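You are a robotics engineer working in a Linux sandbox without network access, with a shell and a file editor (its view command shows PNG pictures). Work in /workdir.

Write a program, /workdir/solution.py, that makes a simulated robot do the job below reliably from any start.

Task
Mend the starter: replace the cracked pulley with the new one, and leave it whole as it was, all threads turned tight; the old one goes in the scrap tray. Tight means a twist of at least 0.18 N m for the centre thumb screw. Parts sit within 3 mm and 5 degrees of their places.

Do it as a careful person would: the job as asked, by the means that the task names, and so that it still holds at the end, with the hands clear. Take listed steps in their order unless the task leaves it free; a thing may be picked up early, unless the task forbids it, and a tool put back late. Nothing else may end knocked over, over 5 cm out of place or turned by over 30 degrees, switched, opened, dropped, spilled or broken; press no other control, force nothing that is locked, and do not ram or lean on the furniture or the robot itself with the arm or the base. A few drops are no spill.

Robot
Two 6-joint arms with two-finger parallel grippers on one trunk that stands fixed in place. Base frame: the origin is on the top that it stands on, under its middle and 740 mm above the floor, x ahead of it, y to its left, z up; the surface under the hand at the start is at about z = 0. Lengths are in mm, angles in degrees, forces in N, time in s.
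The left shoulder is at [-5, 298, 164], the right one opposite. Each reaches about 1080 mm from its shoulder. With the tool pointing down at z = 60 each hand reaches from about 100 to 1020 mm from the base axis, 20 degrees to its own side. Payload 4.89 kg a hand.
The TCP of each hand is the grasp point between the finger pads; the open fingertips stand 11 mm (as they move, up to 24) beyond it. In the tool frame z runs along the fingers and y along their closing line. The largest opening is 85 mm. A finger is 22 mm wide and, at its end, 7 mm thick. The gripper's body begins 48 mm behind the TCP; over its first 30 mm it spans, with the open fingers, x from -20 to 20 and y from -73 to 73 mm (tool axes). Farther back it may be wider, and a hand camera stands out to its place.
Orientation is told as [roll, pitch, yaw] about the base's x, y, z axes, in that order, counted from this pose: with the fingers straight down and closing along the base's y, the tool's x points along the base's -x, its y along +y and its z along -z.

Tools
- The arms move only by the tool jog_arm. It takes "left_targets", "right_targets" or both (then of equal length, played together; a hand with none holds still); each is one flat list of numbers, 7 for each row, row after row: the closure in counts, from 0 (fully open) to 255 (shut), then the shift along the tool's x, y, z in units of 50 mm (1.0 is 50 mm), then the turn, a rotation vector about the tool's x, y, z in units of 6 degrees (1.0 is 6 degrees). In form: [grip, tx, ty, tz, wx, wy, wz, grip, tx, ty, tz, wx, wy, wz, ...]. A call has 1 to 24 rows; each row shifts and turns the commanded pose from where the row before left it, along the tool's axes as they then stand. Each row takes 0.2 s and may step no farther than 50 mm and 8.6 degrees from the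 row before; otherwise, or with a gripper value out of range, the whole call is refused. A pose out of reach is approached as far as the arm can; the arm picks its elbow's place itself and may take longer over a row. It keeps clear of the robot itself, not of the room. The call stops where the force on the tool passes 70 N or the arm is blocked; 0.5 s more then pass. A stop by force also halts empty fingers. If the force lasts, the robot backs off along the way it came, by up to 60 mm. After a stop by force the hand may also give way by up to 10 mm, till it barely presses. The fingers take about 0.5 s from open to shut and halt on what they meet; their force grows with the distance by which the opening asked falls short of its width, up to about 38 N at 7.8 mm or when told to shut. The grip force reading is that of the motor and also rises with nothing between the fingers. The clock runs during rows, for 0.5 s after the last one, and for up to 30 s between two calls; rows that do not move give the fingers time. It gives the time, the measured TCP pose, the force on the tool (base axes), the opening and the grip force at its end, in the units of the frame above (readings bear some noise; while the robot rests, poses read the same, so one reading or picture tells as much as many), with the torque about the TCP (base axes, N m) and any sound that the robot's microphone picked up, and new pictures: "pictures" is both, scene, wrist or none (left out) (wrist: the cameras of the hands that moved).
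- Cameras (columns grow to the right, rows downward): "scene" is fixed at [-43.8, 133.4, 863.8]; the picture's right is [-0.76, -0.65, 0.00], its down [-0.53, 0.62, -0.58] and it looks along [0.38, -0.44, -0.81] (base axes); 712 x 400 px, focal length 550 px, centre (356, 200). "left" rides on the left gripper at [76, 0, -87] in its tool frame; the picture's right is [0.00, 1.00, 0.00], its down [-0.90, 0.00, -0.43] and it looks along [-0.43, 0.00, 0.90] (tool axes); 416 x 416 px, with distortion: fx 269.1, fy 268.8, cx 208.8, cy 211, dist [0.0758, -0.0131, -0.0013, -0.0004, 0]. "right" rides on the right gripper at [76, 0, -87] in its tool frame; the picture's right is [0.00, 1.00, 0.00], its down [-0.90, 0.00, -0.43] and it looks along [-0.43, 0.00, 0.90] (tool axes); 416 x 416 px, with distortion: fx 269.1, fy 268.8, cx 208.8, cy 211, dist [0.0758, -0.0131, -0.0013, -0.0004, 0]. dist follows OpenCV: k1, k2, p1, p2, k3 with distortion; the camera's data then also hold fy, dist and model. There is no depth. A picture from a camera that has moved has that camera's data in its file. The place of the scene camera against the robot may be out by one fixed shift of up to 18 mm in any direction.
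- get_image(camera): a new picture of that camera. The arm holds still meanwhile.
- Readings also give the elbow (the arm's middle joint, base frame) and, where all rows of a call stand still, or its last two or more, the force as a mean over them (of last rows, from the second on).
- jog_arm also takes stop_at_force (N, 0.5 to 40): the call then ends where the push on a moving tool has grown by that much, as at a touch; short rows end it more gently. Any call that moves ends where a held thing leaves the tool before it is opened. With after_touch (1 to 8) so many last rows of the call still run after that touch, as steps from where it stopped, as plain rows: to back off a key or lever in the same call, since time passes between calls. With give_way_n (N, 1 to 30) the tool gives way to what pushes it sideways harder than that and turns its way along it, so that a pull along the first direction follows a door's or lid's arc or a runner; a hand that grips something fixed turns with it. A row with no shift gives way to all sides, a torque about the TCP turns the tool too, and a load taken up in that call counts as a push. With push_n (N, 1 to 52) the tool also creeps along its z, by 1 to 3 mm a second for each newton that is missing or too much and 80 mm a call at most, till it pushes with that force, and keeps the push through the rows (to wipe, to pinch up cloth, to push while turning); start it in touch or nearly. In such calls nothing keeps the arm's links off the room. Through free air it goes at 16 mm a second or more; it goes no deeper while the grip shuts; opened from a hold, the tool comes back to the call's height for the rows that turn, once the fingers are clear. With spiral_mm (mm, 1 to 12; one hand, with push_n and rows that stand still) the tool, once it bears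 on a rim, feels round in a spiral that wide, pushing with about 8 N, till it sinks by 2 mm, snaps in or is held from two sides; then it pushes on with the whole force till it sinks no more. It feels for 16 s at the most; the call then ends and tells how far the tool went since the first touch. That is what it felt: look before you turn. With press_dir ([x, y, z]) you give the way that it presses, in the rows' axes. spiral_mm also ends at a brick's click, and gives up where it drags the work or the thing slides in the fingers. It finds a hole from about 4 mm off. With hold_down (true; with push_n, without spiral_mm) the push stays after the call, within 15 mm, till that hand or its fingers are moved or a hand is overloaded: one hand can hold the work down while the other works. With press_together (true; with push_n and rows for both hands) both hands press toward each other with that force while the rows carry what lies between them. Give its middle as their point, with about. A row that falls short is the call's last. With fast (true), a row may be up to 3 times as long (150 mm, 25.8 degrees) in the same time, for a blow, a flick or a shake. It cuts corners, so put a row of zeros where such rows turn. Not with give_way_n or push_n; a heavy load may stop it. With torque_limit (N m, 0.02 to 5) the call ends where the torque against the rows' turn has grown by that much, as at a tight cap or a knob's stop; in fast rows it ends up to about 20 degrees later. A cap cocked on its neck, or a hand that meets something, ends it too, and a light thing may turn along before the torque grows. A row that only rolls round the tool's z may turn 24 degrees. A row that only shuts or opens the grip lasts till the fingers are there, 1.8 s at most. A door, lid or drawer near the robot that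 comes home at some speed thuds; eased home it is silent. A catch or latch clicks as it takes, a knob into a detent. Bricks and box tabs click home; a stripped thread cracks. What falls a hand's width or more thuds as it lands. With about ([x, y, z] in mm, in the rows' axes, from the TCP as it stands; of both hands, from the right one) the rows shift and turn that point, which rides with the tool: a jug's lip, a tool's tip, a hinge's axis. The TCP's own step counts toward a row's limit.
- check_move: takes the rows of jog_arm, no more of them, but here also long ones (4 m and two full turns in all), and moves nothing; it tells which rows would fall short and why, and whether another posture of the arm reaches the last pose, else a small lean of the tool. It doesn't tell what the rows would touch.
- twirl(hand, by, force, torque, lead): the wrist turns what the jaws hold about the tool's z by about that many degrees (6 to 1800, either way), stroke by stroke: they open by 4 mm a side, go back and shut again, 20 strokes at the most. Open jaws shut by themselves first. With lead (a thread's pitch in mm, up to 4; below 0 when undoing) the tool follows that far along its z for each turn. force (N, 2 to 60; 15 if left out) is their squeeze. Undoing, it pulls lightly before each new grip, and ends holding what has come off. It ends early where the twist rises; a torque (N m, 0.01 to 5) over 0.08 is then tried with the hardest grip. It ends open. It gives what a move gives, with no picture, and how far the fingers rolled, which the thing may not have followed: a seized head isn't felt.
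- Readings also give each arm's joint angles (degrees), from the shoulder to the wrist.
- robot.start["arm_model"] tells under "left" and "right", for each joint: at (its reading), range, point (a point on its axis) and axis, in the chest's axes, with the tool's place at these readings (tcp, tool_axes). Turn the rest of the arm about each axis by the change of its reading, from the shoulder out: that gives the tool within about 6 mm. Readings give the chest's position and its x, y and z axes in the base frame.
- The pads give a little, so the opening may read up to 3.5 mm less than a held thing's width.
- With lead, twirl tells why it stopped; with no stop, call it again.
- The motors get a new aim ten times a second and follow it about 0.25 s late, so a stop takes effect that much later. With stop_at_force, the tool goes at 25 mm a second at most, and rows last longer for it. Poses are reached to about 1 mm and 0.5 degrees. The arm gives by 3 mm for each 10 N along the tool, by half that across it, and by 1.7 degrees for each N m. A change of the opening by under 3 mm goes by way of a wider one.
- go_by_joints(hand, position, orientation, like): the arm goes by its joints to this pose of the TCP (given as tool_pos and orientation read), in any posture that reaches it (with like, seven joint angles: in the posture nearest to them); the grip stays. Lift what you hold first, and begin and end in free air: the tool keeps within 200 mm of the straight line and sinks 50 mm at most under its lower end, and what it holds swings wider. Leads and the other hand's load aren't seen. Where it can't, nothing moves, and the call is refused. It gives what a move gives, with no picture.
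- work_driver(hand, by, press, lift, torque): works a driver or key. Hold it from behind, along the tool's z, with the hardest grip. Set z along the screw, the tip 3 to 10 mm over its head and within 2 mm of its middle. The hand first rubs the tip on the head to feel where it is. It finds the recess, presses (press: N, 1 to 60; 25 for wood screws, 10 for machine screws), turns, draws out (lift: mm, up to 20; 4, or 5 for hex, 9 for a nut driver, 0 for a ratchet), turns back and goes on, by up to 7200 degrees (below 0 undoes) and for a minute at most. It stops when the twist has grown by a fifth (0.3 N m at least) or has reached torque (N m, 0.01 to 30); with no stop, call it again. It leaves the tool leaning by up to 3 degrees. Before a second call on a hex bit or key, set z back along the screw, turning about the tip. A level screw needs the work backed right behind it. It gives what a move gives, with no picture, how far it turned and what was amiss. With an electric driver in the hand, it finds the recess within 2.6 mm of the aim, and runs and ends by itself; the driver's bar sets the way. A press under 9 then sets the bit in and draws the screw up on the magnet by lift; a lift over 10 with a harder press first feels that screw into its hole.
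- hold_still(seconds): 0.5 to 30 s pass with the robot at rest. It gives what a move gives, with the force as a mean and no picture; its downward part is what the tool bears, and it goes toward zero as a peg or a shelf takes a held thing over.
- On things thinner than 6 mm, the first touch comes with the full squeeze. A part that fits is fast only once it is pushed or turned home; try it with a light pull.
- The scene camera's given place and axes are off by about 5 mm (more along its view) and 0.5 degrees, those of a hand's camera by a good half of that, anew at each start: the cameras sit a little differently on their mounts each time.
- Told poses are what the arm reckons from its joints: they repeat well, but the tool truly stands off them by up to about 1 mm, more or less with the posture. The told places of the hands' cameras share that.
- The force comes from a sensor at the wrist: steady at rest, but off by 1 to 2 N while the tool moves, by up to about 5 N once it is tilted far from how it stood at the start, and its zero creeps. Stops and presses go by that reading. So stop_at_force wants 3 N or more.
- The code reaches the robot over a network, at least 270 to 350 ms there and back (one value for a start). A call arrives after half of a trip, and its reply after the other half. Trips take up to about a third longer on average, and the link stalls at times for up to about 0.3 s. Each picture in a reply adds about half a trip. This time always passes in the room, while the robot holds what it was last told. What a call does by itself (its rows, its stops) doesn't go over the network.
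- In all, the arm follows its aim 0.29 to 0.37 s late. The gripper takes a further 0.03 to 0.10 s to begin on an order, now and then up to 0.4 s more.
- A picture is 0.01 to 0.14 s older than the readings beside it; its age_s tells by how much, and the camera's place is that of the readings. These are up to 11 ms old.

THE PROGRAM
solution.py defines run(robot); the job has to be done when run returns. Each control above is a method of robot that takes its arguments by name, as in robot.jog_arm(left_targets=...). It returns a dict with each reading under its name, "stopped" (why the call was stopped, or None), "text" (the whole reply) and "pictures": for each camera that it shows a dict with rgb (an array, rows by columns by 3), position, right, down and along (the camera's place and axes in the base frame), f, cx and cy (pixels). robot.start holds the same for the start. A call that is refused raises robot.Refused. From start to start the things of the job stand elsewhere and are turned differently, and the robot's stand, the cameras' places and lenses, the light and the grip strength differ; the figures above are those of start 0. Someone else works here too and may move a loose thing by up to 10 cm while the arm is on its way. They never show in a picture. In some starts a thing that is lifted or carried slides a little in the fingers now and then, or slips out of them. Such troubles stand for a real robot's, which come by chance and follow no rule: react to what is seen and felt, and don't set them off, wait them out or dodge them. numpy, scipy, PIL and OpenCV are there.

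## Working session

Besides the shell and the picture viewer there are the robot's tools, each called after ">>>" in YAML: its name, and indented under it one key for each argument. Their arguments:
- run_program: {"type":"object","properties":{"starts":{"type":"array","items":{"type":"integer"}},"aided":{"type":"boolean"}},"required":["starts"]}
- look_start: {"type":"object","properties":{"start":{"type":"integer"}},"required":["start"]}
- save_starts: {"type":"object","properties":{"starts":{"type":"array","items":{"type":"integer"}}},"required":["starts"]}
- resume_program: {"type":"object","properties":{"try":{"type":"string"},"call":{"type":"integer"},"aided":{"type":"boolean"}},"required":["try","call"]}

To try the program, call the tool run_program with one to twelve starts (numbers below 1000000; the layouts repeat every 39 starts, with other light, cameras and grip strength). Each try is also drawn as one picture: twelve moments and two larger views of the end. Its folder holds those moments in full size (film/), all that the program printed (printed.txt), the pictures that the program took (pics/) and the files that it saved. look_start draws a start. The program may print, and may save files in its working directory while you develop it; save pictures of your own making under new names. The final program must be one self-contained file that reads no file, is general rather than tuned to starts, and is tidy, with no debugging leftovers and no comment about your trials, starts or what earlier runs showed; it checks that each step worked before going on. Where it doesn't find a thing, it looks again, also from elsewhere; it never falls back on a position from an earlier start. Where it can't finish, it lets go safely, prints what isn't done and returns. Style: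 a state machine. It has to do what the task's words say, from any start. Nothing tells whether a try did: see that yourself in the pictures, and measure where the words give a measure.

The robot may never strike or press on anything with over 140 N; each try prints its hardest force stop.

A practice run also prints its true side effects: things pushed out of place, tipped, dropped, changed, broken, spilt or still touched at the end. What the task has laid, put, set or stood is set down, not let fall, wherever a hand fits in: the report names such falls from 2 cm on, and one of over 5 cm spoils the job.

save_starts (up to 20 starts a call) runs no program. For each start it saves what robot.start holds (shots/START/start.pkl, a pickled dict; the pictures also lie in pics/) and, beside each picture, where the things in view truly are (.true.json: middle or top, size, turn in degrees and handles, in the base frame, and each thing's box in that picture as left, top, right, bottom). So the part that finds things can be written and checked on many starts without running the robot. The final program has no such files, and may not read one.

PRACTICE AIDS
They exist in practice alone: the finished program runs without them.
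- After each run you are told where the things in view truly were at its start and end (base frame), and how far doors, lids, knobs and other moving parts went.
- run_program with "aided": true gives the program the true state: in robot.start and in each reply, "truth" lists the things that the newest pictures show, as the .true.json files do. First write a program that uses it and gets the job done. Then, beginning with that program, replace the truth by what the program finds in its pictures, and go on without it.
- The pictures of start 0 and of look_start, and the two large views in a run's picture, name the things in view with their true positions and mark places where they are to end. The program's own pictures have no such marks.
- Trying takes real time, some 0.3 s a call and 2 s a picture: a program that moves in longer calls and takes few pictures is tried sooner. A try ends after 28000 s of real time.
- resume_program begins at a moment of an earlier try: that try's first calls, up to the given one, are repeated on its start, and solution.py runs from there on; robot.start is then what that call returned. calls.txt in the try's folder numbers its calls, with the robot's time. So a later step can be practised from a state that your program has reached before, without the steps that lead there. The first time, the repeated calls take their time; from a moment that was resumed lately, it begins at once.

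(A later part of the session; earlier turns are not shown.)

```bash
cd /workdir && cat src/d_arm.py src/e_room.py
```

```text
# ---------------------------------------------------------------- the arms

# The hand's frame is at the TCP, with z up while the fingers point down and the camera toward -x.
# A stance is that frame as [x, y, z, lean about x, lean about y, yaw], the yaw counted through whole turns.
TOOL_AXES = np.diag([-1.0, 1.0, -1.0])
FULL_OPENING = 85.2
WRIST_RANGE = 166.0
WRIST_OFFSET = 134.0    # of the wrist from the upright plane in which the arm bends
WRIST_HEIGHT = 242.0    # of the wrist over the TCP
WRIST_LINK = 100.0      # from the forearm to the wrist
GIVE = 0.3              # mm for each newton along the tool
HAND_OUTLINE = ((40, 0, 60), (0, 63, 40), (0, -63, 40), (-88, 0, 87))


def stance(position, yaw):
    return np.array([*position, 0, 0, yaw], float)


def frame_of(st):
    return nudged(pose(st[:3], st[5]), [0, 0, 0, st[3], st[4], 0])


def stance_of(frame, near_yaw):
    yaw = near_yaw + wrapped(yaw_of(frame) - near_yaw)
    lean = np.degrees(Rotation.from_matrix(pose(yaw=yaw)[:3, :3].T @ frame[:3, :3]).as_rotvec())
    return np.array([*frame[:3, 3], lean[0], lean[1], yaw])


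def raised(st, height):
    return st + [0, 0, height, 0, 0, 0]


def turned(st, angle):
    return st + [0, 0, 0, 0, 0, angle]


class Arm:
    """One arm with its gripper and camera.  Rows are relative, so it keeps track of the commanded stance, `aim`."""

    def __init__(self, robot, side):
        self.robot, self.side = robot, side
        model = robot.start['arm_model'][side]
        self.base = np.array(model['point'][0]) + robot.start['chest position']
        self.wrist_sense = math.copysign(1, model['axis'][-1][2])
        self.read(robot.start)
        self.aim, self.landings, self.waiting = self.at.copy(), 1, []
        self.opening, self.load, self.grip = FULL_OPENING, None, None
        self.bench, self.mount, self.calibrated = None, np.zeros(6), False
        self.camera_to_hand, self.looks = np.linalg.inv(camera_frame(robot.start['pictures'][side])) @ self.frame, 0

    def read(self, reply):
        self.frame = pose(reply[f'{self.side}_tool_pos'])
        self.frame[:3, :3] = Rotation.from_euler('xyz', reply[f'{self.side}_orientation'], degrees=True).as_matrix()
        wrist = reply[f'{self.side}_joint angles'][-1]
        self.at = stance_of(self.frame, self.wrist_sense * wrist + self.bearing(self.frame[:3, 3]))
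        self.force = np.array(reply[f'{self.side}_contact_force'], float)
        self.twist = float(reply[f'{self.side}_moment'][2])
        self.width = float(reply[f'{self.side}_width'])

    def bearing(self, point):
        return direction_of(point[:2] - self.base[:2])

    def swing_at(self, st):
        """The direction of the plane in which the arm bends at a stance, and where its wrist is then."""
        wrist = carried_by(frame_of(st), (0, 0, WRIST_HEIGHT))
        return self.bearing(wrist) + self.wrist_sense * math.degrees(math.asin(min(1.0, WRIST_OFFSET / gap(wrist, self.base)))), wrist

    def wrist_at(self, st):
        """About what the last joint would read at a stance."""
        return self.wrist_sense * (st[5] - self.swing_at(st)[0])

    def may_stand(self, st, other):
        """A rough and lenient test of a stance against the arm's reach, the bench and the other arm's foot."""
        swing, wrist = self.swing_at(st)
        radius = gap(wrist, self.base)
        link = np.cross(heading(swing + 90), wrist - st[:3])
        return (radius > 230 and math.hypot(math.sqrt(radius ** 2 - WRIST_OFFSET ** 2) - WRIST_LINK, wrist[2] - self.base[2]) < 818
                and abs(swing) < 170 and abs(st[5] - swing) < 175 and wrist[2] - WRIST_LINK * link[2] / np.linalg.norm(link) > 120
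                and all(gap(point, other.base) > 92 for point in carried_by(frame_of(st), HAND_OUTLINE)))

    def ways(self, frame):
        """The stances that give a frame, within the wrist's range."""
        nearest = stance_of(frame, self.at[5])
        return [st for st in (turned(nearest, a) for a in (-360, 0, 360)) if abs(self.wrist_at(st)) < WRIST_RANGE]

    def row(self, shift=(0, 0, 0), turn=(0, 0, 0)):
        return [round(255 * (1 - self.opening / FULL_OPENING)), *(TOOL_AXES @ shift / 50), *(TOOL_AXES @ turn / 6)]

    def rows(self, path, step, turn_step):
        """The rows that lead from the aim through a list of stances, leg by leg."""
        legs = []
        for here, there in zip([self.aim, *path], path):
            count = math.ceil(max(np.linalg.norm((there - here)[:3]) / step, np.linalg.norm((there - here)[3:]) / turn_step))
            frames = [frame_of(here + (there - here) * i / max(count, 1)) for i in range(count + 1)]
            legs.append([self.row(*np.split(change_between(a, b), 2)) for a, b in zip(frames, frames[1:])])
        return legs

    def reaches(self, path):
        """How many stances of a path the arm would get through.  It is checked as finely as the 24 rows of a call allow."""
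        for stride, step in product((1, 2, 4, 8), 40 * 1.3 ** np.arange(9)):
            legs = self.rows(path[(len(path) - 1) % stride::stride], step, min(step / 3, 100))
            if sum(map(len, legs)) <= 24:
                break
        flat = [float(value) for leg in legs for row in leg for value in row]
        if not flat:
            return len(path)
        try:
            short = re.search(r'fall short: row (\d+)', self.robot.check_move(**{f'{self.side}_targets': flat})['text'])
        except self.robot.Refused:
            return 0
        missed = np.count_nonzero(np.cumsum([len(leg) for leg in legs]) >= int(short[1])) if short else 0
        return max(0, len(path) - stride * missed)

    def play(self, rows, end, later=False, **options):
        """Send rows that end at a stance, or keep them for the next call.  Returns whether they ran to their end."""
        self.waiting += rows
        self.aim = end.copy()
        whole, start = True, self.at
        while self.waiting and not later:
            rows, self.waiting = self.waiting[:24], self.waiting[24:]
            try:
                reply = self.robot.jog_arm(**{f'{self.side}_targets': [float(value) for row in rows for value in row]},
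                                           pictures='none', **options)
            except self.robot.Refused as refusal:
                self.waiting, self.aim = [], self.at.copy()
                raise Trouble(f'a move was refused: {refusal}') from None
            self.read(reply)
            if reply['stopped'] or 'out of reach' in reply['text']:
                whole, self.waiting, self.aim, self.landings = False, [], self.at.copy(), 1
            if self.load is not None and ('left the tool' in reply['text'] or self.width < self.grip.squeeze + 1):
                self.lose_load(start)
        return whole

    def lose_load(self, start):
        """The load has left the fingers, some way back on the way from a stance."""
        thing, self.load, self.waiting, self.aim = self.load, None, [], self.at.copy()
        thing.put(pose((start - self.at)[:3] * min(0.5, 100 / (gap(start, self.at) + 1))) @ thing.frame)
        thing.fallen = True
        raise Trouble(f'the {thing.part.name} slipped out of the fingers')

    def move(self, *path, step=48.0, later=False, **options):
        """Go through stances.  Each free landing also tells a little about where the aim truly is."""
        force = self.force
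        whole = self.play(sum(self.rows(path, step, 8.4), []) + [self.row()] * (not later), path[-1], later, **options)
        if whole and not later and np.linalg.norm(self.force - force) < 2:
            self.landings += 1
            self.aim += (self.at - self.aim) / min(self.landings, 4)
        return whole

    def follow(self, path):
        """Go along a route without cutting the corners after its first rise and before its last descent."""
        for stretch in (path[:1], path[1:-1]):
            self.move(*stretch, later=True)
            self.waiting.append(self.row())
        return self.move(path[-1])

    def roll(self, angle, row_angle=23.0, before=0, after=0, **options):
        """Turn about the tool's own axis, with rows at rest before and after."""
        count = math.ceil(abs(angle) / row_angle)
        rows = [self.row()] * before + [self.row(turn=(0, 0, angle / max(count, 1)))] * count + [self.row()] * after
        whole = self.play(rows, stance_of(nudged(frame_of(self.aim), [0, 0, 0, 0, 0, angle]), self.aim[5] + angle), **options)
        if 'push_n' in options:
            self.aim[2] = self.at[2] - GIVE * options['push_n']
        return whole

    def rest(self):
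        """Stand still for steady readings."""
        self.play([self.row()] * 3, self.aim)

    def ease(self):
        """Stop pushing, with the next call."""
        self.move(raised(self.aim, max(0.0, self.at[2] - 0.3 - self.aim[2])), later=True)

    def open_to(self, opening, later=False):
        self.opening = opening
        self.play([self.row()], self.aim, later)

    def look(self):
        picture = self.robot.get_image(camera=self.side)['pictures'][self.side]
        told, self.looks = camera_frame(picture), self.looks + 1
        self.camera_to_hand = nudged(self.camera_to_hand, change_between(told @ self.camera_to_hand, self.frame) / self.looks)
        self.frame = told @ self.camera_to_hand
        self.at = stance_of(self.frame, self.at[5])
        if self.bench is None:
            self.bench = bench_colour(picture['rgb'])
        held = None if self.load is None else (self.load.part, self.load.frame)
        return View(picture, self.bench, self.mount, self.frame, self.width, held)


# ---------------------------------------------------------------- the workplace

class Thing:
    """A part and where it is: in the base frame, or against the thing or hand that bears it."""

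    def __init__(self, part, offset=None, base=None):
        self.part, self.offset, self.base = part, offset, base
        self.fallen = False     # it may lie anywhere and any way up

    @property
    def frame(self):
        return self.offset if self.base is None else self.base.frame @ self.offset

    @property
    def position(self):
        return self.frame[:3, 3]

    @property
    def corners(self):
        return carried_by(self.frame, self.part.corners)

    @property
    def in_doubt(self):
        return self.fallen or isinstance(self.base, Thing) and self.base.in_doubt

    @property
    def in_hand(self):
        return isinstance(self.base, Arm) or isinstance(self.base, Thing) and self.base.in_hand

    def put(self, frame, base=None):
        self.offset, self.base = frame if base is None else np.linalg.inv(base.frame) @ frame, base

    def distance(self, points):
        """About how far the nearest of some points is from the thing; below 0 if it is inside."""
        local = carried_by(np.linalg.inv(self.frame), points)
        return min(solid.distance(local).min() for solid in self.part.solids)


@dataclass
class Seat:
    """Where a thing is to go."""
    base: Thing         # None for the bare bench
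    offset: np.ndarray
    period: float       # the turn after which it fits again; 0 if any way round will do
    entry: float = 0.0  # how far above its seat it may first touch
    play: float = 2.5   # how far from it it may end
    bears: bool = True  # whether the thing is known by the base's pose from then on

    @property
    def frame(self):
        return self.offset if self.base is None else self.base.frame @ self.offset

    def turns(self):
        return np.arange(0, 360, self.period or 15)

    def holds(self, thing):
        if thing.in_hand or thing.in_doubt:
            return False
        change = change_between(self.frame, thing.frame)
        return np.linalg.norm(change[:3]) < self.play and (not self.period or abs(wrapped(change[5], self.period)) < 3.5)


def distances(mask):
    """For each cell of a map, how far it is to the nearest one outside a mask."""
    return cv2.distanceTransform(mask.astype(np.uint8), cv2.DIST_L2, 5) * Room.CELL


class Room:
    """A map of where the bench is bare and of how high anything unknown may stand on it."""
    CELL, TALL = 5.0, 285.0

    def __init__(self):
        self.grid = level_grid((250, -250), 600, self.CELL)
        self.bare = np.zeros(self.grid.shape[:2], bool)
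        self.height = np.full(self.grid.shape[:2], self.TALL, np.float32)

    def cell(self, points):
        index = np.round((np.asarray(points)[..., :2] - self.grid[0, 0]) / self.CELL).astype(int).clip(0, len(self.grid) - 1)
        return index[..., 0], index[..., 1]

    def within(self, centre, radius):
        return np.linalg.norm(self.grid - centre[:2], axis=2) < radius

    def under(self, thing, margin=0.0):
        middle = carried_by(thing.frame, thing.part.middle)
        return self.within(middle, np.linalg.norm((thing.corners - middle)[:, :2], axis=1).max() + margin)

    def add(self, view, things):
        """A line of sight that ends on the bench, the mat or a known thing runs through free air."""
        self.bare |= view.plan('bench', self.grid, 0)[0] > 0.5
        blocked = ((view.hue('bench') < 0.3) & (view.hue('dark') < 0.3)).astype(np.uint8)
        for thing in things:
            rim = np.array([(thing.part.radius + 8) * heading(a) + [0, 0, z] for a in range(0, 360, 20) for z in (0, thing.part.corners[:, 2].max())])
            cv2.fillConvexPoly(blocked, cv2.convexHull(view.project(rim + thing.position).astype(np.int32)), 0)
        for operation, size in ((cv2.MORPH_OPEN, 4), (cv2.MORPH_CLOSE, 21), (cv2.MORPH_OPEN, 21)):
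            blocked = cv2.morphologyEx(blocked, operation, cv2.getStructuringElement(cv2.MORPH_ELLIPSE, (size, size)))
        for z in np.arange(0, self.TALL, 25):
            points = np.dstack([self.grid, np.full(self.height.shape, z)])
            free = view.sees(points) & (view.sample(view.project(points), blocked) == 0)
            self.height[free] = np.minimum(self.height[free], z)

    def heights(self, things=()):
        """The height map with known things on it, all grown by a margin."""
        heights = self.height.copy()
        for thing in things:
            near = self.under(thing)
            heights[near] = np.maximum(heights[near], thing.corners[:, 2].max())
        return cv2.dilate(heights, cv2.getStructuringElement(cv2.MORPH_ELLIPSE, (5, 5)))

    def lowest(self, heights, arm, stances):
        """For each stance, the least TCP height at which the hand and its load clear the map."""
        finger, tip = arm.width / 2 + 8, -fingertip_depth(arm.width)
        outline = [(x, s * y, z) for s in (1, -1) for x, y, z in
                   ((11, finger, tip), (-11, finger, tip), (20, 73, 35), (-20, 73, 35), (-100, 22, 62), (55, 25, 125), (55, 50, 260))]
        if arm.load is not None:
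            outline += [*carried_by(arm.load.offset, arm.load.part.corners[::2])]
        points = np.array([carried_by(frame_of(st * [1, 1, 0, 1, 1, 1]), outline) for st in stances])
        return (heights[self.cell(points)] - points[..., 2]).max(axis=1)
```

```bash
cd /workdir && cat src/f_skills.py
```

```text
# ---------------------------------------------------------------- finding, picking and placing

HIGH = 330.0        # a TCP height that clears everything on the bench
LOW_THINGS = 38.0   # what is no higher may be missing from the map
HOVER = 45.0        # over a grip, to look at the thing
PARKING = {'left': (-20, 450), 'right': (-150, 520)}        # bearing and distance from the arm's foot
LOOKOUTS = {'left': [((280, 60), -90), ((280, -120), -90), ((280, -300), -90), ((470, -260), -90),
                     ((200, -150), -150), ((420, -420), -90), ((450, -50), 0), ((250, 100), -170)],
            'right': [((200, -740), 30), ((340, -600), 60), ((380, -400), 90), ((300, -190), 130), ((480, -650), 90), ((470, -200), 130)]}


def grip_frame(thing, turn, lean):
    """The hand's frame for a grip: turned against the thing, and leaning about its closing line.

    The more it leans, the nearer to the pads' low corners it holds the thing, so that these go no deeper.
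    """
    grip = thing.part.grip
    sine, cosine = abs(math.sin(math.radians(lean))), math.cos(math.radians(lean))
    aside = np.clip(11 - (grip.depth - 2 * cosine) / max(sine, 1e-6), 0, 9)
    height = (grip.depth - (11 - aside) * sine) / cosine
    return nudged(nudged(nudged(thing.frame, [*grip.point, 0, 0, turn]), [0, 0, 0, 0, lean, 0]),
                  [-math.copysign(aside, lean), 0, fingertip_depth(grip.width) - height, 0, 0, 0])


class Handling:
    """What both arms can do with the things on the bench."""

    def __init__(self, robot):
        self.left, self.right = Arm(robot, 'left'), Arm(robot, 'right')
        self.room = Room()
        self.things = []

    def other(self, arm):
        return self.right if arm is self.left else self.left

    def standing(self):
        return [thing for thing in self.things if not thing.in_hand]

    # ---- getting about

    def detours(self, arm, start, goal):
        """Ways from one stance to another, as the stances between: straight, by a place to turn, or round the arm's foot."""
        ways = [[], [stance(start[:3], goal[5])], [stance(goal[:3], start[5])]]
        middle = (start[:3] + goal[:3]) / 2
        for away in (90, 170):
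            aside = middle + away * heading(self.other(arm).bearing(middle))
            ways.append([stance(aside, start[5]), stance(aside, goal[5])])
        first, sweep = arm.bearing(start), arm.bearing(goal) - arm.bearing(start)
        near, far = gap(start, arm.base), gap(goal, arm.base)
        for radius in ((near + far) / 2, 265, 300) if abs(sweep) > 30 else ():
            ways.append([stance(arm.base + np.interp(t, (0, 0.25, 0.75, 1), (near, radius, radius, far)) * heading(first + t * sweep),
                                start[5] + t * (goal[5] - start[5])) for t in np.linspace(0, 1, math.ceil(abs(sweep) / 20) + 1)[1:-1]])
        return ways

    def route(self, arm, goal, then=()):
        """The lowest clear path to a stance from which the stances `then` are in reach too, or None."""
        start, other = arm.aim, self.other(arm)
        if not all(arm.may_stand(st, other) for st in (goal, *then)):
            return None
        heights = self.room.heights(self.standing()).clip(LOW_THINGS)
        options = []
        for between in self.detours(arm, start, goal):
            way = np.array([start, *between, goal])
            run = np.cumsum([0, *(np.linalg.norm(np.diff(way[:, :2], axis=0), axis=1) + np.linalg.norm(np.diff(way[:, 3:], axis=0), axis=1) + 1e-3)])
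            marks = np.union1d(run, np.arange(0, run[-1], 15))
            passed = np.column_stack([np.interp(marks, run, column) for column in way.T])
            clear = maximum_filter1d(self.room.lowest(heights, arm, passed) + 10, 3)
            clear[[0, -1]] = np.maximum(clear[[0, -1]], (start[2], goal[2]))
            for floor in (clear, np.maximum(clear, HIGH))[:1 + (clear.min() < HIGH)]:
                corners = taut_line(marks, floor)
                passed[:, 2] = np.interp(marks, marks[corners], floor[corners])
                options.append((run[-1] + 4 * floor.max(), passed.copy(), np.union1d(corners, np.searchsorted(marks, run))))
        paths = ([*passed[corners], goal] for _, passed, corners in sorted(options, key=lambda option: option[0])
                 if all(arm.may_stand(st, other) for st in passed[1:]))
        for path in islice(paths, 8):
            reached = arm.reaches([*path, *then])
            if reached == len(path) + len(then):
                return path
            if reached >= len(path) or reached == len(path) - 1 and path[-2][2] > goal[2]:
                break
        return None

    def travel(self, arm, goal):
        path = self.route(arm, goal)
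        if path is None or not arm.follow(path):
            raise Trouble(f'the {arm.side} arm does not get to {np.round(goal[:3])}')

    def park(self, arm):
        bearing, distance = PARKING[arm.side]
        self.travel(arm, stance([*(arm.base + distance * heading(bearing))[:2], HIGH], arm.at[5] + bearing - arm.bearing(arm.at)))

    def can_work_at(self, arm, st):
        """Whether a stance is in reach from above, with some room for corrections."""
        inward = heading(self.other(arm).bearing(st) if arm is self.left else arm.bearing(st))
        nearer = st + [*(-3 * inward[:2]), -3, 0, 0, 0]
        return self.route(arm, raised(st, HOVER), [st, turned(nearer, 3), turned(nearer, -3)]) is not None

    def awkwardness(self, arm, st, heights):
        """A cost for working at a stance: the hand near something tall, or its camera toward the other arm."""
        other = self.other(arm)
        crowding = max(0.0, 1 - (gap(st, other.base) - 130) / 130)
        return (0.03 * min(100.0, max(0.0, self.room.lowest(heights, arm, [st])[0] - st[2] - 30))
                + 3 * crowding * (1 + math.cos(math.radians(st[5] - other.bearing(st)))))

    # ---- looking

    def recognise(self, arm, view, thing):
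        """Correct a thing's pose from a picture.  Returns whether the picture shows it."""
        part, freedom = thing.part, ON_A_SURFACE if arm.calibrated else AT_ANY_HEIGHT
        if thing.base is not None:
            if not self.recognise(arm, view, thing.base):
                return False
            if part is PAWL:
                fits = [match(view, part, thing.frame, 2, 8, freedom)]
            else:
                fits = [refine([view], part, thing.frame, (0.5, 0.5, 0.2, 0, 0, 1.5))]
                if not part.period or fits[0].quality < 0.6:
                    return fits[0].quality > 0.55 or view.shows_colour(part, thing.frame)
        else:
            fits = [match(view, part, thing.frame, 8, 12, freedom)]
            if fits[0].quality < 0.72:
                fits = [fit for fit in discover(view, part, thing.position, 170, thing.position[2], freedom)
                        if fit.quality > 0.75 and fit.cover > 0.3] + fits
        if fits[0].quality < 0.6 or fits[0].cover < 0.15:
            return False
        self.accept(thing, fits[0], thing.position[2])
        return True

    @staticmethod
    def accept(thing, fit, z):
        """Take over a fit, keeping the known height and, of the turns that look alike, the one nearest to the last."""
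        yaw = yaw_of(fit.frame)
        if thing.offset is not None:
            yaw = yaw_of(thing.frame) + (wrapped(yaw - yaw_of(thing.frame), thing.part.period) if thing.part.period else 0)
        thing.put(pose([*fit.frame[:2, 3], z], yaw), thing.base)

    def look_from(self, arm, position, yaw):
        """A picture with the hand upright at a place, or None if that is out of reach."""
        for st in sorted(arm.ways(pose(position, yaw)), key=lambda st: abs(st[5] - arm.at[5])):
            path = self.route(arm, st)
            if path is not None and arm.follow(path):
                return arm.look()
        return None

    def look_down_on(self, arm, point, height, back):
        """Yield pictures of a point from above, each from another side."""
        for yaw in arm.at[5] + np.array([0, -80, 80, 160, -160, -40, 40]):
            if view := self.look_from(arm, [*(point + back * heading(yaw))[:2], height], yaw):
                yield view

    def look_about(self, arm):
        """Yield pictures of the bench from high up."""
        for point, yaw in LOOKOUTS[arm.side]:
            if view := self.look_from(arm, [*point, HIGH], yaw):
                yield view

    @staticmethod
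    def sighting(views, part, z):
        """The best fit of a part anywhere in these pictures, or None."""
        fits = [fit for view in views for fit in discover(view, part, (250, -250), 520, z, AT_ANY_HEIGHT)
                if fit.quality > 0.75 and fit.cover > 0.22]
        return max(fits, default=None, key=lambda fit: sum(other.quality ** 4 * other.cover for other in fits
                                                           if gap(other.frame[:3, 3], fit.frame[:3, 3]) < 15))

    def scan(self, arm, wanted):
        """Look about until each wanted thing is seen, at the height given with it, and map the bench on the way."""
        views, missing = [], dict(wanted)
        for view in self.look_about(arm):
            views.append(view)
            if len(views) >= 4:
                for thing, z in list(missing.items()):
                    if fit := self.sighting(views, thing.part, z):
                        self.accept(thing, fit, missing.pop(thing))
                if not missing:
                    break
        if missing:
            raise Trouble('not to be seen: ' + ', '.join(thing.part.name for thing in missing))
        self.things += [thing for thing in wanted if thing not in self.things]
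        for view in views:
            self.room.add(view, self.things)

    def find(self, arm, thing):
        """Look for a thing that is not where it was thought to be: first round about there, then everywhere."""
        for height, back in ((150, 60), (270, 40)):
            for view in islice(self.look_down_on(arm, thing.position, height, back), 2):
                if self.recognise(arm, view, thing):
                    return
        if thing.base is not None:
            was = thing.position
            self.find(arm, thing.base)
            if gap(was, thing.position) > 15:
                return
        else:
            for view in self.look_about(arm):
                if fit := self.sighting([view], thing.part, thing.position[2]):
                    self.accept(thing, fit, thing.position[2])
                    return
        thing.fallen = thing.part.grip is not None
        raise Trouble(f'the {thing.part.name} is not to be seen')

    def calibrate(self, arm, thing):
        """Find how the camera truly sits on the hand, from pictures of one thing with the wrist turned all ways."""
        arm.open_to(FULL_OPENING, later=True)
        views, frames, places = [], [], [(0, 105), (55, 135), (25, 200)]
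        wrists = sorted((-130, -65, 0, 65, 130), reverse=arm.wrist_at(arm.at) > 0)
        for index, wrist in enumerate(wrists):
            yaw = arm.wrist_sense * (wrist - arm.wrist_at(stance(thing.position, 0)))
            for back, z in places[index % 2:] + places[:index % 2]:
                if view := self.look_from(arm, [*(thing.position + back * heading(yaw))[:2], z], yaw):
                    if not self.recognise(arm, view, thing):
                        self.find(arm, thing)
                        raise Trouble(f'the {thing.part.name} was not where it had been')
                    views.append(view)
                    frames.append(refine([view], thing.part, thing.frame, AT_ANY_HEIGHT, reaches=(8, 5, 3, 2)).frame)
                    break
        fit = refine(views, thing.part, thing.frame, (30, 30, 0.01, 0, 0, 30), mount_freedom=(2, 2, 4, 0.2, 0.2, 0.2), seeds=frames)
        if len(views) < 3 or fit.quality < 0.7:
            raise Trouble(f'the pictures of the {thing.part.name} do not agree')
        arm.mount, arm.calibrated = fit.mount, True
        self.accept(thing, fit, thing.position[2])

    @staticmethod
    def check_load(arm, view):
        """Measure how the held thing sits in the fingers; it may have slid down in them."""
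        thing = arm.load
        axes = nudged(arm.frame, [0, 0, 5 - fingertip_depth(arm.width), 0, 0, 0])
        fits = [(refine([view], thing.part, pose((0, 0, -slid)) @ thing.frame, (0.7, 0.4, 0.7, 0, 0.5, 2), axes, reaches=(3, 2, 2)), slid)
                for slid in np.arange(0, 14, 1.5)]
        fit, _ = max(fits, key=lambda pair: pair[0].quality - 0.015 * pair[1])
        if fit.quality > 0.4:
            thing.put(fit.frame, arm)
        return fit.quality

    # ---- picking and placing

    def placings(self, arm, seat, in_hand, from_yaw, heights):
        """(cost, turn on the seat, stance) for each way to set a thing on a seat, the cheapest first."""
        options = []
        for turn in seat.turns():
            for st in arm.ways(nudged(seat.frame, [0, 0, 0, 0, 0, turn]) @ np.linalg.inv(in_hand)):
                if arm.may_stand(st, self.other(arm)):
                    options.append((abs(st[5] - from_yaw) / 100 + self.awkwardness(arm, st, heights), turn, st))
        return sorted(options, key=lambda option: option[0])

    def choose_grip(self, arm, thing, seat, grips):
        """The best of some grips (turn, lean) and its stance, if possible such that the thing can be set on its seat too."""
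        heights, options, placings = self.room.heights(), [], {}
        for turn, lean in grips:
            hand = grip_frame(thing, turn, lean)
            for st in (st for st in arm.ways(hand) if arm.may_stand(st, self.other(arm))):
                cost = abs(st[5] - arm.at[5]) / 100 + self.awkwardness(arm, st, heights) + abs(lean) / 4
                ends = []
                if seat is not None:
                    kind = (lean, st[5]) if seat.period else lean
                    if kind not in placings:
                        placings[kind] = self.placings(arm, seat, np.linalg.inv(hand) @ thing.frame, st[5], heights)
                    ends = placings[kind]
                    cost += ends[0][0] if ends else 50
                options.append((cost, turn, lean, st, ends))
        fallback, hopeless = None, []
        for _, turn, lean, st, ends in sorted(options, key=lambda option: option[0]):
            if (fallback is None or ends and not any(ends is known for known in hopeless)) and self.can_work_at(arm, st):
                if seat is None or any(self.can_work_at(arm, end) for _, _, end in ends[:8]):
                    return turn, lean, st
                fallback = fallback or (turn, lean, st)
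                hopeless.append(ends)
        if fallback is None:
            raise OutOfReach(f'the {thing.part.name} is out of reach')
        return fallback

    def hover_over(self, arm, thing, seat=None, grips=None):
        """Bring the open hand over a thing and see it there.  Returns the stance in which to grip it."""
        arm.open_to(thing.part.grip.opening, later=True)
        for _ in range(4):
            turn, lean, planned = self.choose_grip(arm, thing, seat, grips or product(thing.part.grip.turns, (0, -12, 12)))
            self.travel(arm, raised(planned, HOVER))
            if not self.recognise(arm, arm.look(), thing):
                self.find(arm, thing)
                continue
            st = stance_of(grip_frame(thing, turn, lean), planned[5])
            if gap(st, planned) < 8 and abs(st[5] - planned[5]) < 8:
                return st
        raise Trouble(f'the {thing.part.name} does not stay where it was seen')

    @staticmethod
    def descend(arm, st):
        """Lower the open hand round a thing."""
        arm.move(raised(st, 30))
        if not arm.move(st, step=5, stop_at_force=7):
            arm.move(raised(arm.aim, HOVER))
            raise Trouble('the fingers met something on their way down')

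    @staticmethod
    def take_hold(arm, thing, grip):
        """Note a thing as held, centred between the fingers."""
        offset = np.linalg.inv(arm.frame) @ thing.frame
        offset[1, 3] -= carried_by(offset, grip.point)[1]
        thing.offset, thing.base, arm.load, arm.grip = offset, arm, thing, grip

    def pick(self, arm, thing, st, grip):
        """Grip a thing at a stance and lift it a little."""
        self.descend(arm, st)
        arm.open_to(grip.squeeze, later=True)
        arm.rest()
        if abs(arm.width - grip.width) > 0.5 * (grip.width - grip.squeeze):
            arm.open_to(grip.opening, later=True)
            arm.move(raised(arm.aim, HOVER))
            raise Trouble(f'the fingers did not close on the {thing.part.name}')
        frame, base = thing.frame, thing.base
        self.take_hold(arm, thing, grip)
        if not arm.move(raised(arm.aim, 12), step=4, stop_at_force=10):
            arm.move(st, step=4, stop_at_force=15)
            self.let_go(arm, frame, base)
            raise Trouble(f'the {thing.part.name} does not come free')

    @staticmethod
    def lower(arm, st, seat):
        """Feel the held thing down to a stance.  Returns whether it has got there."""
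        if not arm.move(np.array([*st[:2], arm.aim[2], *st[3:]]), raised(st, seat.entry + 4), step=5, stop_at_force=7):
            return False
        free = arm.force[2]
        for depth in (2, 4.5, 7):
            if not arm.move(raised(st, -depth), step=1.3, stop_at_force=4) or arm.force[2] - free > 1.5:
                break
        for radius in (0, 0.8, 1.5) if seat.entry else ():
            if arm.at[2] - st[2] < 2:
                break
            here = np.array([*st[:2], arm.aim[2], *st[3:]])
            twist = 2 * radius if seat.period else 0
            circle = [here + [*(radius * heading(a))[:2], 0, 0, 0, twist * math.sin(math.radians(2 * a))] for a in range(0, 450, 45)]
            arm.play(sum(arm.rows([here, *circle, here], 3, 4), []) + [arm.row()] * 6, here,
                     push_n=5, press_dir=[float(value) for value in -TOOL_AXES @ arm.frame[2, :3]])
            arm.aim[2] = arm.at[2] - 5 * GIVE
        return abs(arm.at[2] - st[2]) < (2 if seat.entry else 6)

    @staticmethod
    def let_go(arm, frame, base=None):
        thing, arm.load = arm.load, None
        thing.put(frame, base)
        arm.ease()
        arm.open_to(arm.grip.opening, later=True)
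        arm.move(raised(arm.aim, HOVER))

    def place(self, arm, seat):
        """Set the held thing on a seat.  Returns whether that has worked; if not, the thing is still held."""
        thing = arm.load
        for _ in range(5):
            options = self.placings(arm, seat, thing.offset, arm.at[5], self.room.heights())
            turn, planned = next(((turn, st) for _, turn, st in options if self.can_work_at(arm, st)), (None, None))
            if planned is None:
                return False
            hover = max(seat.entry + 12, LOW_THINGS + 10 - seat.frame[2, 3])
            self.travel(arm, raised(planned, hover))
            view = arm.look()
            self.check_load(arm, view)
            if seat.base is not None and not self.recognise(arm, view, seat.base):
                self.find(arm, seat.base)
                continue
            frame = nudged(seat.frame, [0, 0, 0, 0, 0, turn])
            st = stance_of(frame @ np.linalg.inv(thing.offset), planned[5])
            if gap(st, planned) > 8 or abs(st[5] - planned[5]) > 8:
                continue
            if self.lower(arm, st, seat):
                self.let_go(arm, frame, seat.base if seat.bears else None)
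                return True
            arm.move(raised(st, hover), step=10)
            if seat.base is None:
                self.room.bare &= ~self.room.within(frame[:3, 3], thing.part.radius + 30)
                return False
        return False

    def room_for(self, thing):
        """A map of how far it is to anything but the bare bench and this thing."""
        bare = self.room.bare.copy()
        for other in self.standing():
            if other is not thing and not other.in_doubt and other.base is not thing:
                bare &= ~self.room.under(other, 5)
        return distances(bare)

    def bench_seat(self, thing, near, arms):
        """A bare spot of the bench near a point, clear of everything, where all these arms can work."""
        room, from_tall = self.room_for(thing), distances(self.room.height < 120)
        cost = np.linalg.norm(self.room.grid - near[:2], axis=2) + 2 * (150 - from_tall).clip(0) + 3 * (thing.part.radius + 35 - room).clip(0)
        for arm in (self.left, self.right):
            cost += 3 * ((310 if arm in arms else 240) - np.linalg.norm(self.room.grid - arm.base[:2], axis=2)).clip(0)
        cost += 3 * (200 - np.linalg.norm(self.room.grid, axis=2)).clip(0)
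        cost[room < thing.part.radius + 15] = np.inf
        for _ in range(8):
            spot = self.room.grid[np.unravel_index(cost.argmin(), cost.shape)]
            if np.isfinite(cost.min()) and self.can_work_at(arms[0], stance([*spot, 25], arms[0].bearing(spot))):
                return Seat(None, pose([*spot, 0]), 0, play=10)
            cost[self.room.within(spot, 50)] = np.inf
        raise Trouble(f'there is no room on the bench for the {thing.part.name}')

    def resting_place(self, arm, thing):
        """Where a thing can be set down for a while."""
        return self.bench_seat(thing, thing.position, [arm])

    def transfer(self, arm, thing, seat):
        """Take a thing to its seat and see that it is there.  If it won't go there, set it down to be gripped anew."""
        if not seat.holds(thing):
            if arm.load is not thing:
                self.pick(arm, thing, self.hover_over(arm, thing, seat), thing.part.grip)
            if not self.place(arm, seat):
                self.place(arm, self.resting_place(arm, thing))
                raise Trouble(f'the {thing.part.name} does not go into its place from this grip')
        if not self.recognise(arm, arm.look(), thing):
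            self.find(arm, thing)
        if not seat.holds(thing):
            raise Trouble(f'the {thing.part.name} does not sit right')
```

```bash
cd /workdir && cat src/f_tumble.py src/g_job.py
```

```text
# ---------------------------------------------------------------- things that have fallen

LEAN_RANGE = (-35, 67)      # of the hand near the bench: camera down, camera up


def hand_points(grip):
    """Points on the hand's surface, with the fingers anywhere between open and all but shut on a grip."""
    tip, outer = -fingertip_depth(grip.width), grip.opening / 2 + 7
    fingers = product(np.linspace(-11, 11, 5), np.linspace(grip.width / 2 + 1.5, outer, 4), (tip, tip + 7))
    half = [*fingers, *product((-11, 0, 11), [outer + 10], [tip + 22]), *product((-20, 20), range(0, 74, 18), (35, 78)),
            *product((-100, -75), (0, 22), [62]), *((x, y, z) for z in range(90, 300, 25) for x, y in ((52, 0), (36, 36), (-36, 36)))]
    return np.vstack([half, np.multiply(half, (1, -1, 1))])


def fallen_grips(thing):
    """Yield the ways to grip a thing as it lies, across a level line: cost, grip, the hand's frame, its lean afterward.

    Leaning the hand about that line turns the thing toward the upright, by a quarter turn at a time.
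    """
    axis = thing.frame[:3, 2]
    lines = [(axis, True), (-axis, True)]
    if abs(axis[2]) > 0.999:
        lines = [(thing.frame[:3, :3] @ heading(turn + aside), not aside) for turn in thing.part.grip.turns[::1 + (thing.part is not PAWL)]
                 for aside in ((0, 90) if thing.part is PAWL else (0,))]
    for (line, rights), solid in product(lines, thing.part.solids):
        level = pose(yaw=direction_of(line))
        corners = carried_by(np.linalg.inv(level) @ thing.frame, solid.corners)
        middle, width = middle_of(corners), np.ptp(corners[:, 1])
        if not 10 < width < 70:
            continue
        grip = Grip(carried_by(np.linalg.inv(thing.frame) @ level, middle), 0, (), width, width + 12, width - 7)
        tilt = wrapped(direction_of((axis[2], axis @ level[:3, 0])) + 1) - 1
        for lean, aside, depth in product(range(-30, 46, 15), (0, -7, 7), (6, 3.5, 2.5)):
            hand = nudged(nudged(level, [*middle, 0, lean, 0]), [aside, 0, fingertip_depth(width) - depth, 0, 0, 0])
            after = np.clip(lean - rights * np.clip(tilt, -90, 90), *LEAN_RANGE)
            yield (min(abs(tilt), 90) - abs(after - lean)) / 8 + abs(lean) / 15 + abs(aside) / 7 + (6 - depth) / 3, grip, hand, after


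class Salvage(Handling):
    """Finding a thing that has fallen, and bringing it upright onto the bare bench."""

    def crowding(self, hand, grip, floor, things):
        """How far the hand, with a margin, would reach below a floor or into some things."""
        points = carried_by(hand, hand_points(grip))
        near = [thing for thing in things if gap(thing.position, hand[:3, 3]) < 350]
        return max(0.0, 1.5 - min([points[:, 2].min() - floor, *(thing.distance(points) for thing in near)]))

    def clears_tall_things(self, arm, st):
        return math.hypot(*st[3:5]) < 20 or self.room.lowest(self.room.heights(), arm, [st])[0] < st[2] + 60

    def leads(self, arm, thing, others):
        """Yield points where a fallen thing may lie: first round about where it fell, then anywhere."""
        centre = carried_by(thing.frame, thing.part.middle)
        if thing.corners[:, 2].min() < 15:
            yield centre
        for half, pictures in ((170, islice(self.look_down_on(arm, centre, 200, -30), 4)), (450, self.look_about(arm))):
            views = list(pictures)
            fits = [tumbled([view for view in views if view.sees(point)], thing.part, point, others)
                    for point in blobs(views, thing.part, centre, half, others)]
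            for fit in sorted(fits, key=lambda fit: -fit.quality)[:3]:
                thing.put(fit.frame)
                yield carried_by(fit.frame, thing.part.middle)
        thing.put(pose(centre))

    def locate(self, arm, thing):
        """Find where and how a fallen thing lies, from slanting pictures all round it.  Returns these."""
        others = [(other.part, other.frame) for other in self.standing() if not other.in_doubt]
        arm.open_to(FULL_OPENING, later=True)
        for point in self.leads(arm, thing, others):
            views = list(islice(self.look_down_on(arm, point, 75 + point[2], -70), 4))
            if len(views) > 1 and (fit := tumbled(views, thing.part, point, others)).quality > 0.33:
                thing.put(fit.frame)
                return views
        raise Trouble(f'the {thing.part.name} is not to be found')

    def lies_ready(self, thing, views):
        """Whether a located thing stands upright and free on the bench.  If so, its exact pose is taken over."""
        if tilt_of(thing.frame) > 1 or thing.position[2] > 4 or self.room_for(thing)[self.room.cell(thing.position)] < thing.part.radius + 8:
            return False
        fits = [fit for view in views for fit in discover(view, thing.part, thing.position, 10, 0)
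                if fit.quality > 0.7 and fit.cover > 0.3 and gap(fit.frame[:3, 3], thing.position) < 4]
        if fits:
            self.accept(thing, max(fits, key=lambda fit: fit.quality), 0)
        return bool(fits)

    def pick_fallen(self, arm, thing, failed):
        """Take up a located thing, from another side than at the stances that have failed.  Returns the lean that rights it."""
        things = [thing, *(other for other in self.standing() if not other.in_doubt)]
        floor, heights, options = thing.corners[:, 2].min(), self.room.heights(), []
        for cost, grip, hand, after in fallen_grips(thing):
            cost += 4 * self.crowding(hand, grip, floor, things)
            options += [(cost + abs(st[5] - arm.at[5]) / 200 + sum(4 for other in failed if np.linalg.norm(other - st) < 25), grip, st, after)
                        for st in arm.ways(hand) if arm.may_stand(st, self.other(arm))]
        options = sorted(options, key=lambda option: option[0])[:300]
        for _, grip, st, after in sorted(options, key=lambda option: option[0] + self.awkwardness(arm, option[2], heights))[:40]:
            if self.clears_tall_things(arm, st) and self.can_work_at(arm, st):
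                arm.open_to(grip.opening, later=True)
                self.travel(arm, raised(st, HOVER))
                failed.append(st)
                self.pick(arm, thing, st, grip)
                failed.clear()
                return after
        raise OutOfReach(f'the {thing.part.name} is out of reach')

    def set_down_leaning(self, arm, wanted):
        """Set the held thing on a clear spot of the bench, with the hand leaning as nearly as wanted as there is room for."""
        thing = arm.load
        seat = self.bench_seat(thing, thing.position, [arm])
        others = [other for other in self.standing() if not other.in_doubt]
        for lean in np.linspace(wanted, arm.aim[4], 4):
            hand = frame_of(np.array([0, 0, 0, 0, lean, 0]))
            corners = carried_by(hand @ thing.offset, thing.part.corners)
            foot = pose([*middle_of(corners)[:2], min(corners[:, 2].min(), carried_by(hand, hand_points(arm.grip))[:, 2].min())])
            for _, _, st in self.placings(arm, seat, np.linalg.inv(hand) @ foot, arm.at[5], self.room.heights()):
                if not self.crowding(frame_of(st), arm.grip, -2, others) and self.clears_tall_things(arm, st) and self.can_work_at(arm, st):
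                    self.travel(arm, raised(st, LOW_THINGS + 10))
                    self.lower(arm, st, seat)
                    self.let_go(arm, thing.frame)
                    return
        raise Trouble(f'there is no way to set the {thing.part.name} down')


# ---------------------------------------------------------------- the job

class Repair(Salvage):
    """The job as a state machine.  Each state returns the next one, and may be entered again after trouble."""
    TRIES = 6                       # for each state
    REGRIPS = 8                     # for each fall
    PUSH, HARD_PUSH = 7.0, 13.0     # on the screw while turning it, so that the loose housing stays put
    TIGHT, TIGHT_AIM = 0.2, 0.235

    def __init__(self, robot):
        super().__init__(robot)
        self.housing, self.new, self.stand, self.tray = Thing(HOUSING), Thing(NEW_PULLEY), Thing(STAND), Thing(TRAY)
        self.old = Thing(OLD_PULLEY, pose((0, 0, PULLEY_SEAT)), self.housing)
        self.plate = Thing(PLATE, pose((0, 0, PLATE_SEAT)), self.housing)
        self.screw = Thing(SCREW, pose((0, 0, SCREW_HOME)), self.housing)
        self.pawls = [Thing(PAWL, pin, self.old) for pin in PINS]
        self.pulley_seat = Seat(self.housing, pose((0, 0, PULLEY_SEAT)), 180, 33)
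        self.pawl_seats = [Seat(self.new, pin, 360, 10) for pin in PINS]
        self.plate_seat = Seat(self.housing, pose((0, 0, PLATE_SEAT)), 0, 5)
        self.thread_seat = Seat(self.housing, pose((0, 0, THREAD_START)), 0, 6)
        self.stand_seat = Seat(self.stand, pose((0, 0, 8)), 0, 12, play=4, bears=False)
        self.tray_seat = Seat(self.tray, pose((0, 0, 4)), 0, play=20)
        self.wound = 0.0        # how far the screw has been turned in the present direction
        self.tightened = False
        self.interrupted, self.regrips, self.failed_grips = None, 0, []     # after a fall

    def run(self):
        state, troubles = self.park_right_arm, Counter()
        while state is not None:
            try:
                state = state()
            except Trouble as trouble:
                print(f'{state.__name__}: {trouble}')
                troubles[state] += 1
                if troubles[state] == self.TRIES:
                    self.give_up()
                    return
                if self.fallen_thing() and self.interrupted is None:
                    self.interrupted, self.regrips = state, 0
                if self.interrupted:
                    state = self.find_fallen

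    def give_up(self):
        """Set down what is held, lift the hands clear and tell what is left to do."""
        for arm in (self.left, self.right):
            with suppress(Trouble):
                if arm.load is not None:
                    self.place(arm, self.resting_place(arm, arm.load))
            with suppress(Trouble):
                if arm.load is not None:
                    arm.move(raised(arm.aim, -arm.load.position[2] - 3), step=4, stop_at_force=5)
                    self.let_go(arm, arm.load.frame)
                arm.ease()
                arm.open_to(max(arm.opening, min(FULL_OPENING, arm.width + 10)), later=True)
                arm.move(raised(arm.aim, max(0.0, 150 - arm.aim[2])))
        done = {'fitting the new pulley': self.new.base is self.housing,
                'fitting the pawls': all(pawl.base is self.new for pawl in self.pawls),
                'closing the starter and tightening its screw': self.tightened,
                'putting the old pulley in the scrap tray': self.old.base is self.tray}
        print('Not done: ' + '; '.join(step for step in done if not done[step]))

    def resting_place(self, arm, thing):
        return self.stand_seat if thing is self.screw else super().resting_place(arm, thing)

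    # ---- after a fall

    def fallen_thing(self):
        return next((thing for thing in self.things if thing.fallen), None)

    def working_arm(self):
        return self.right if self.tightened else self.left

    def find_fallen(self):
        arm, thing = self.working_arm(), self.fallen_thing()
        if arm.load is not None:
            self.set_down_leaning(arm, arm.aim[4])
        views = self.locate(arm, thing)
        if thing is self.screw and tilt_of(thing.frame) < 20 and np.linalg.norm(thing.position - self.thread_seat.frame[:3, 3]) < 6:
            thing.put(self.thread_seat.frame, self.housing)
        elif not self.lies_ready(thing, views):
            return self.right_fallen
        thing.fallen = False
        return self.find_fallen if self.fallen_thing() else self.resume

    def right_fallen(self):
        arm, thing = self.working_arm(), self.fallen_thing()
        self.regrips += 1
        if self.regrips > self.REGRIPS:
            raise Trouble(f'the {thing.part.name} does not come to stand upright')
        self.set_down_leaning(arm, self.pick_fallen(arm, thing, self.failed_grips))
        return self.find_fallen

    def resume(self):
        """Go on with the job, looking again at what the falling thing may have knocked off its place."""
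        state, self.interrupted = self.interrupted, None
        if self.screw.base is self.housing:
            return self.undo_screw if state == self.stow_screw else state
        return {self.fit_plate: self.fit_pawls, self.start_screw: self.fit_plate}.get(state, state)

    # ---- getting ready

    def park_right_arm(self):
        self.park(self.right)
        return self.survey

    def survey(self):
        self.scan(self.left, {self.housing: MAT_TOP, self.new: 0, self.stand: 0})
        self.things += [self.old, self.plate, self.screw, *self.pawls]
        return self.calibrate_left

    def calibrate_left(self):
        self.calibrate(self.left, self.housing)
        return self.undo_screw

    # ---- turning the screw

    def straddle_screw(self):
        """Bring the open fingers round the screw's head.  Returns that stance and the yaws between which it can turn."""
        arm = self.left
        roomy = [(turn, 0) for turn in ANY_WAY for st in arm.ways(grip_frame(self.screw, turn, 0))
                 if all(arm.may_stand(turned(st, angle), self.right) for angle in (-50, -25, 0, 25, 50))]
        st = self.hover_over(arm, self.screw, grips=roomy or [(turn, 0) for turn in ANY_WAY])
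        st = stance([*self.screw.position[:2], grip_frame(self.screw, 0, 0)[2, 3] + THREAD_START - self.screw.offset[2, 3]], st[5])
        self.descend(arm, st)
        limits = []
        for sense in (-1, 1):
            sweep = [s for s in (turned(st, sense * a) for a in range(12, 290, 12)) if abs(arm.wrist_at(s)) < WRIST_RANGE]
            limits.append(st[5] + sense * max(0, 12 * arm.reaches(sweep) - 4))
        if limits[1] - limits[0] < 50:
            self.leave_screw(st)
            raise Trouble('there is no room to turn the screw')
        return st, limits[0], limits[1]

    def leave_screw(self, st):
        arm = self.left
        arm.ease()
        arm.open_to(SCREW.grip.opening, later=True)
        arm.roll(st[5] - arm.aim[5], later=True)
        arm.move(raised(st, HOVER))

    def grip_screw(self, st, yaw, squeeze):
        """Let go of the screw's head, turn the wrist to a yaw and grip the head anew."""
        arm = self.left
        if arm.opening < SCREW.grip.width:
            arm.ease()
            arm.open_to(SCREW.grip.opening, later=True)
        arm.roll(yaw - arm.aim[5], later=True)
        arm.move(stance(st[:3], yaw), later=True)
        arm.open_to(squeeze)
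        if abs(arm.width - SCREW.grip.width) > 2.5:
            self.leave_screw(st)
            raise Trouble('the fingers did not close on the screw')

    def turn_screw(self, angle, push=PUSH, **options):
        """Turn the gripped screw (above 0 undoes), pushing on it.  Returns whether the turn ran to its end."""
        yaw = self.left.at[5]
        whole = self.left.roll(angle, before=2, push_n=push, **options)
        turn = self.left.at[5] - yaw
        if not whole and 'torque_limit' not in options:
            self.leave_screw(self.left.at)
            raise Trouble('the hand is blocked while it turns the screw')
        self.wound += abs(turn)
        self.screw.offset[2, 3] = np.clip(self.screw.offset[2, 3] + THREAD_PITCH * turn / 360, SCREW_HOME, THREAD_START)
        return whole

    def run_screw_in(self, st, first, last):
        """Turn the screw in, briskly at first, until it begins to bear."""
        arm = self.left
        while self.wound < FULL_TRAVEL + 1200:
            self.grip_screw(st, first, SCREW.grip.squeeze)
            brisk = min(first - last, FULL_TRAVEL - 330 - self.wound)
            if brisk > 10 and not self.turn_screw(-brisk, torque_limit=0.12):
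                return
            if arm.aim[5] > last + 10 and not self.turn_screw(last - arm.aim[5], row_angle=7, torque_limit=0.09):
                return
        self.leave_screw(st)
        raise Trouble('the screw does not get tight')

    def pull_screw_tight(self, st, first, last):
        """Turn the screw on by small steps with the hardest grip.  Returns the greatest twist that it took."""
        arm = self.left
        self.grip_screw(st, first, 0)
        zero, twists = arm.twist, [0.0]
        while arm.aim[5] > last + 5 and max(twists) < self.TIGHT_AIM and sum(twist > 0.15 for twist in twists) < 6:
            self.turn_screw(-5, self.HARD_PUSH, after=4)
            twists.append(arm.twist - np.clip(zero, -0.01, 0.04))
            if len(twists) > 6 and max(twists) < 0.07:
                break
        return max(twists)

    # ---- taking the starter apart

    def undo_screw(self):
        arm = self.left
        st, first, last = self.straddle_screw()
        enough = max(FULL_TRAVEL + 300, self.wound + 100)
        for _ in range(3):
            while self.wound < enough:
                self.grip_screw(st, first, 0 if self.wound == 0 else SCREW.grip.squeeze)
                if self.wound == 0:
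                    self.turn_screw(40, self.HARD_PUSH, row_angle=8)
                self.turn_screw(min(last - arm.aim[5], enough - self.wound + 10))
            arm.ease()
            arm.rest()
            self.take_hold(arm, self.screw, SCREW.grip)
            self.screw.offset[:2, 3] = 0
            arm.move(raised(arm.aim, 3), step=1.5, later=True)
            arm.rest()
            if -arm.force[2] < 1.6:
                arm.move(raised(arm.aim, 12), step=4)
                return self.stow_screw
            arm.move(raised(arm.aim, -3), step=1.5)
            arm.load, self.screw.base, self.screw.offset = None, self.housing, pose((0, 0, THREAD_START))
            enough += 360
        self.leave_screw(st)
        raise Trouble('the screw does not come out of its thread')

    def stow_screw(self):
        self.transfer(self.left, self.screw, self.stand_seat)
        return self.remove_plate

    def remove_plate(self):
        if self.plate.base is not None:
            self.transfer(self.left, self.plate, self.bench_seat(self.plate, self.housing.position, [self.left]))
        return self.read_pulley

    def read_pulley(self):
        """The lugs look alike every third of a turn; the pawls on the old pulley tell which way the shaft's wings lie."""
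        for view in self.look_down_on(self.left, self.housing.position, 120, 55):
            if self.recognise(self.left, view, self.housing):
                scores = {}
                for turn in (0, 120, 240):
                    pulley = nudged(self.housing.frame, [0, 0, PULLEY_SEAT, 0, 0, turn])
                    scores[turn] = min(match(view, PAWL, pulley @ pin, 2, 10).quality for pin in PINS)
                turn = max(scores, key=scores.get)
                if scores[turn] > 0.6:
                    self.housing.put(nudged(self.housing.frame, [0, 0, 0, 0, 0, turn]))
                    return self.remove_pulley
        raise Trouble('the pawls on the old pulley are not to be seen')

    def remove_pulley(self):
        self.transfer(self.left, self.old, self.bench_seat(self.old, self.housing.position, [self.left, self.right]))
        return self.fit_pulley

    # ---- putting it together

    def fit_pulley(self):
        self.transfer(self.left, self.new, self.pulley_seat)
        return self.fit_pawls

    def fit_pawls(self):
        for pawl, seat in zip(self.pawls, self.pawl_seats):
            self.transfer(self.left, pawl, seat)
        return self.fit_plate

    def fit_plate(self):
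        self.transfer(self.left, self.plate, self.plate_seat)
        return self.start_screw

    def start_screw(self):
        self.transfer(self.left, self.screw, self.thread_seat)
        self.wound = 0.0
        return self.tighten_screw

    def tighten_screw(self):
        st, last, first = self.straddle_screw()
        twist = 0.0
        while twist < 0.07:
            self.run_screw_in(st, first, last)
            twist = self.pull_screw_tight(st, first, last)
        self.leave_screw(st)
        if twist < self.TIGHT:
            raise Trouble(f'the screw took a twist of only {twist:.2f} N m')
        self.tightened = True
        self.recognise(self.left, self.left.look(), self.screw)
        return self.park_left_arm

    # ---- clearing up

    def park_left_arm(self):
        self.park(self.left)
        return self.find_tray

    def find_tray(self):
        self.scan(self.right, {self.tray: 0})
        return self.calibrate_right

    def calibrate_right(self):
        self.calibrate(self.right, self.old)
        return self.scrap_pulley

    def scrap_pulley(self):
        self.transfer(self.right, self.old, self.tray_seat)
        self.right.move(raised(self.right.aim, 100))
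        print('The starter is mended, and the old pulley is in the scrap tray.')
        return None


def run(robot):
    Repair(robot).run()
```

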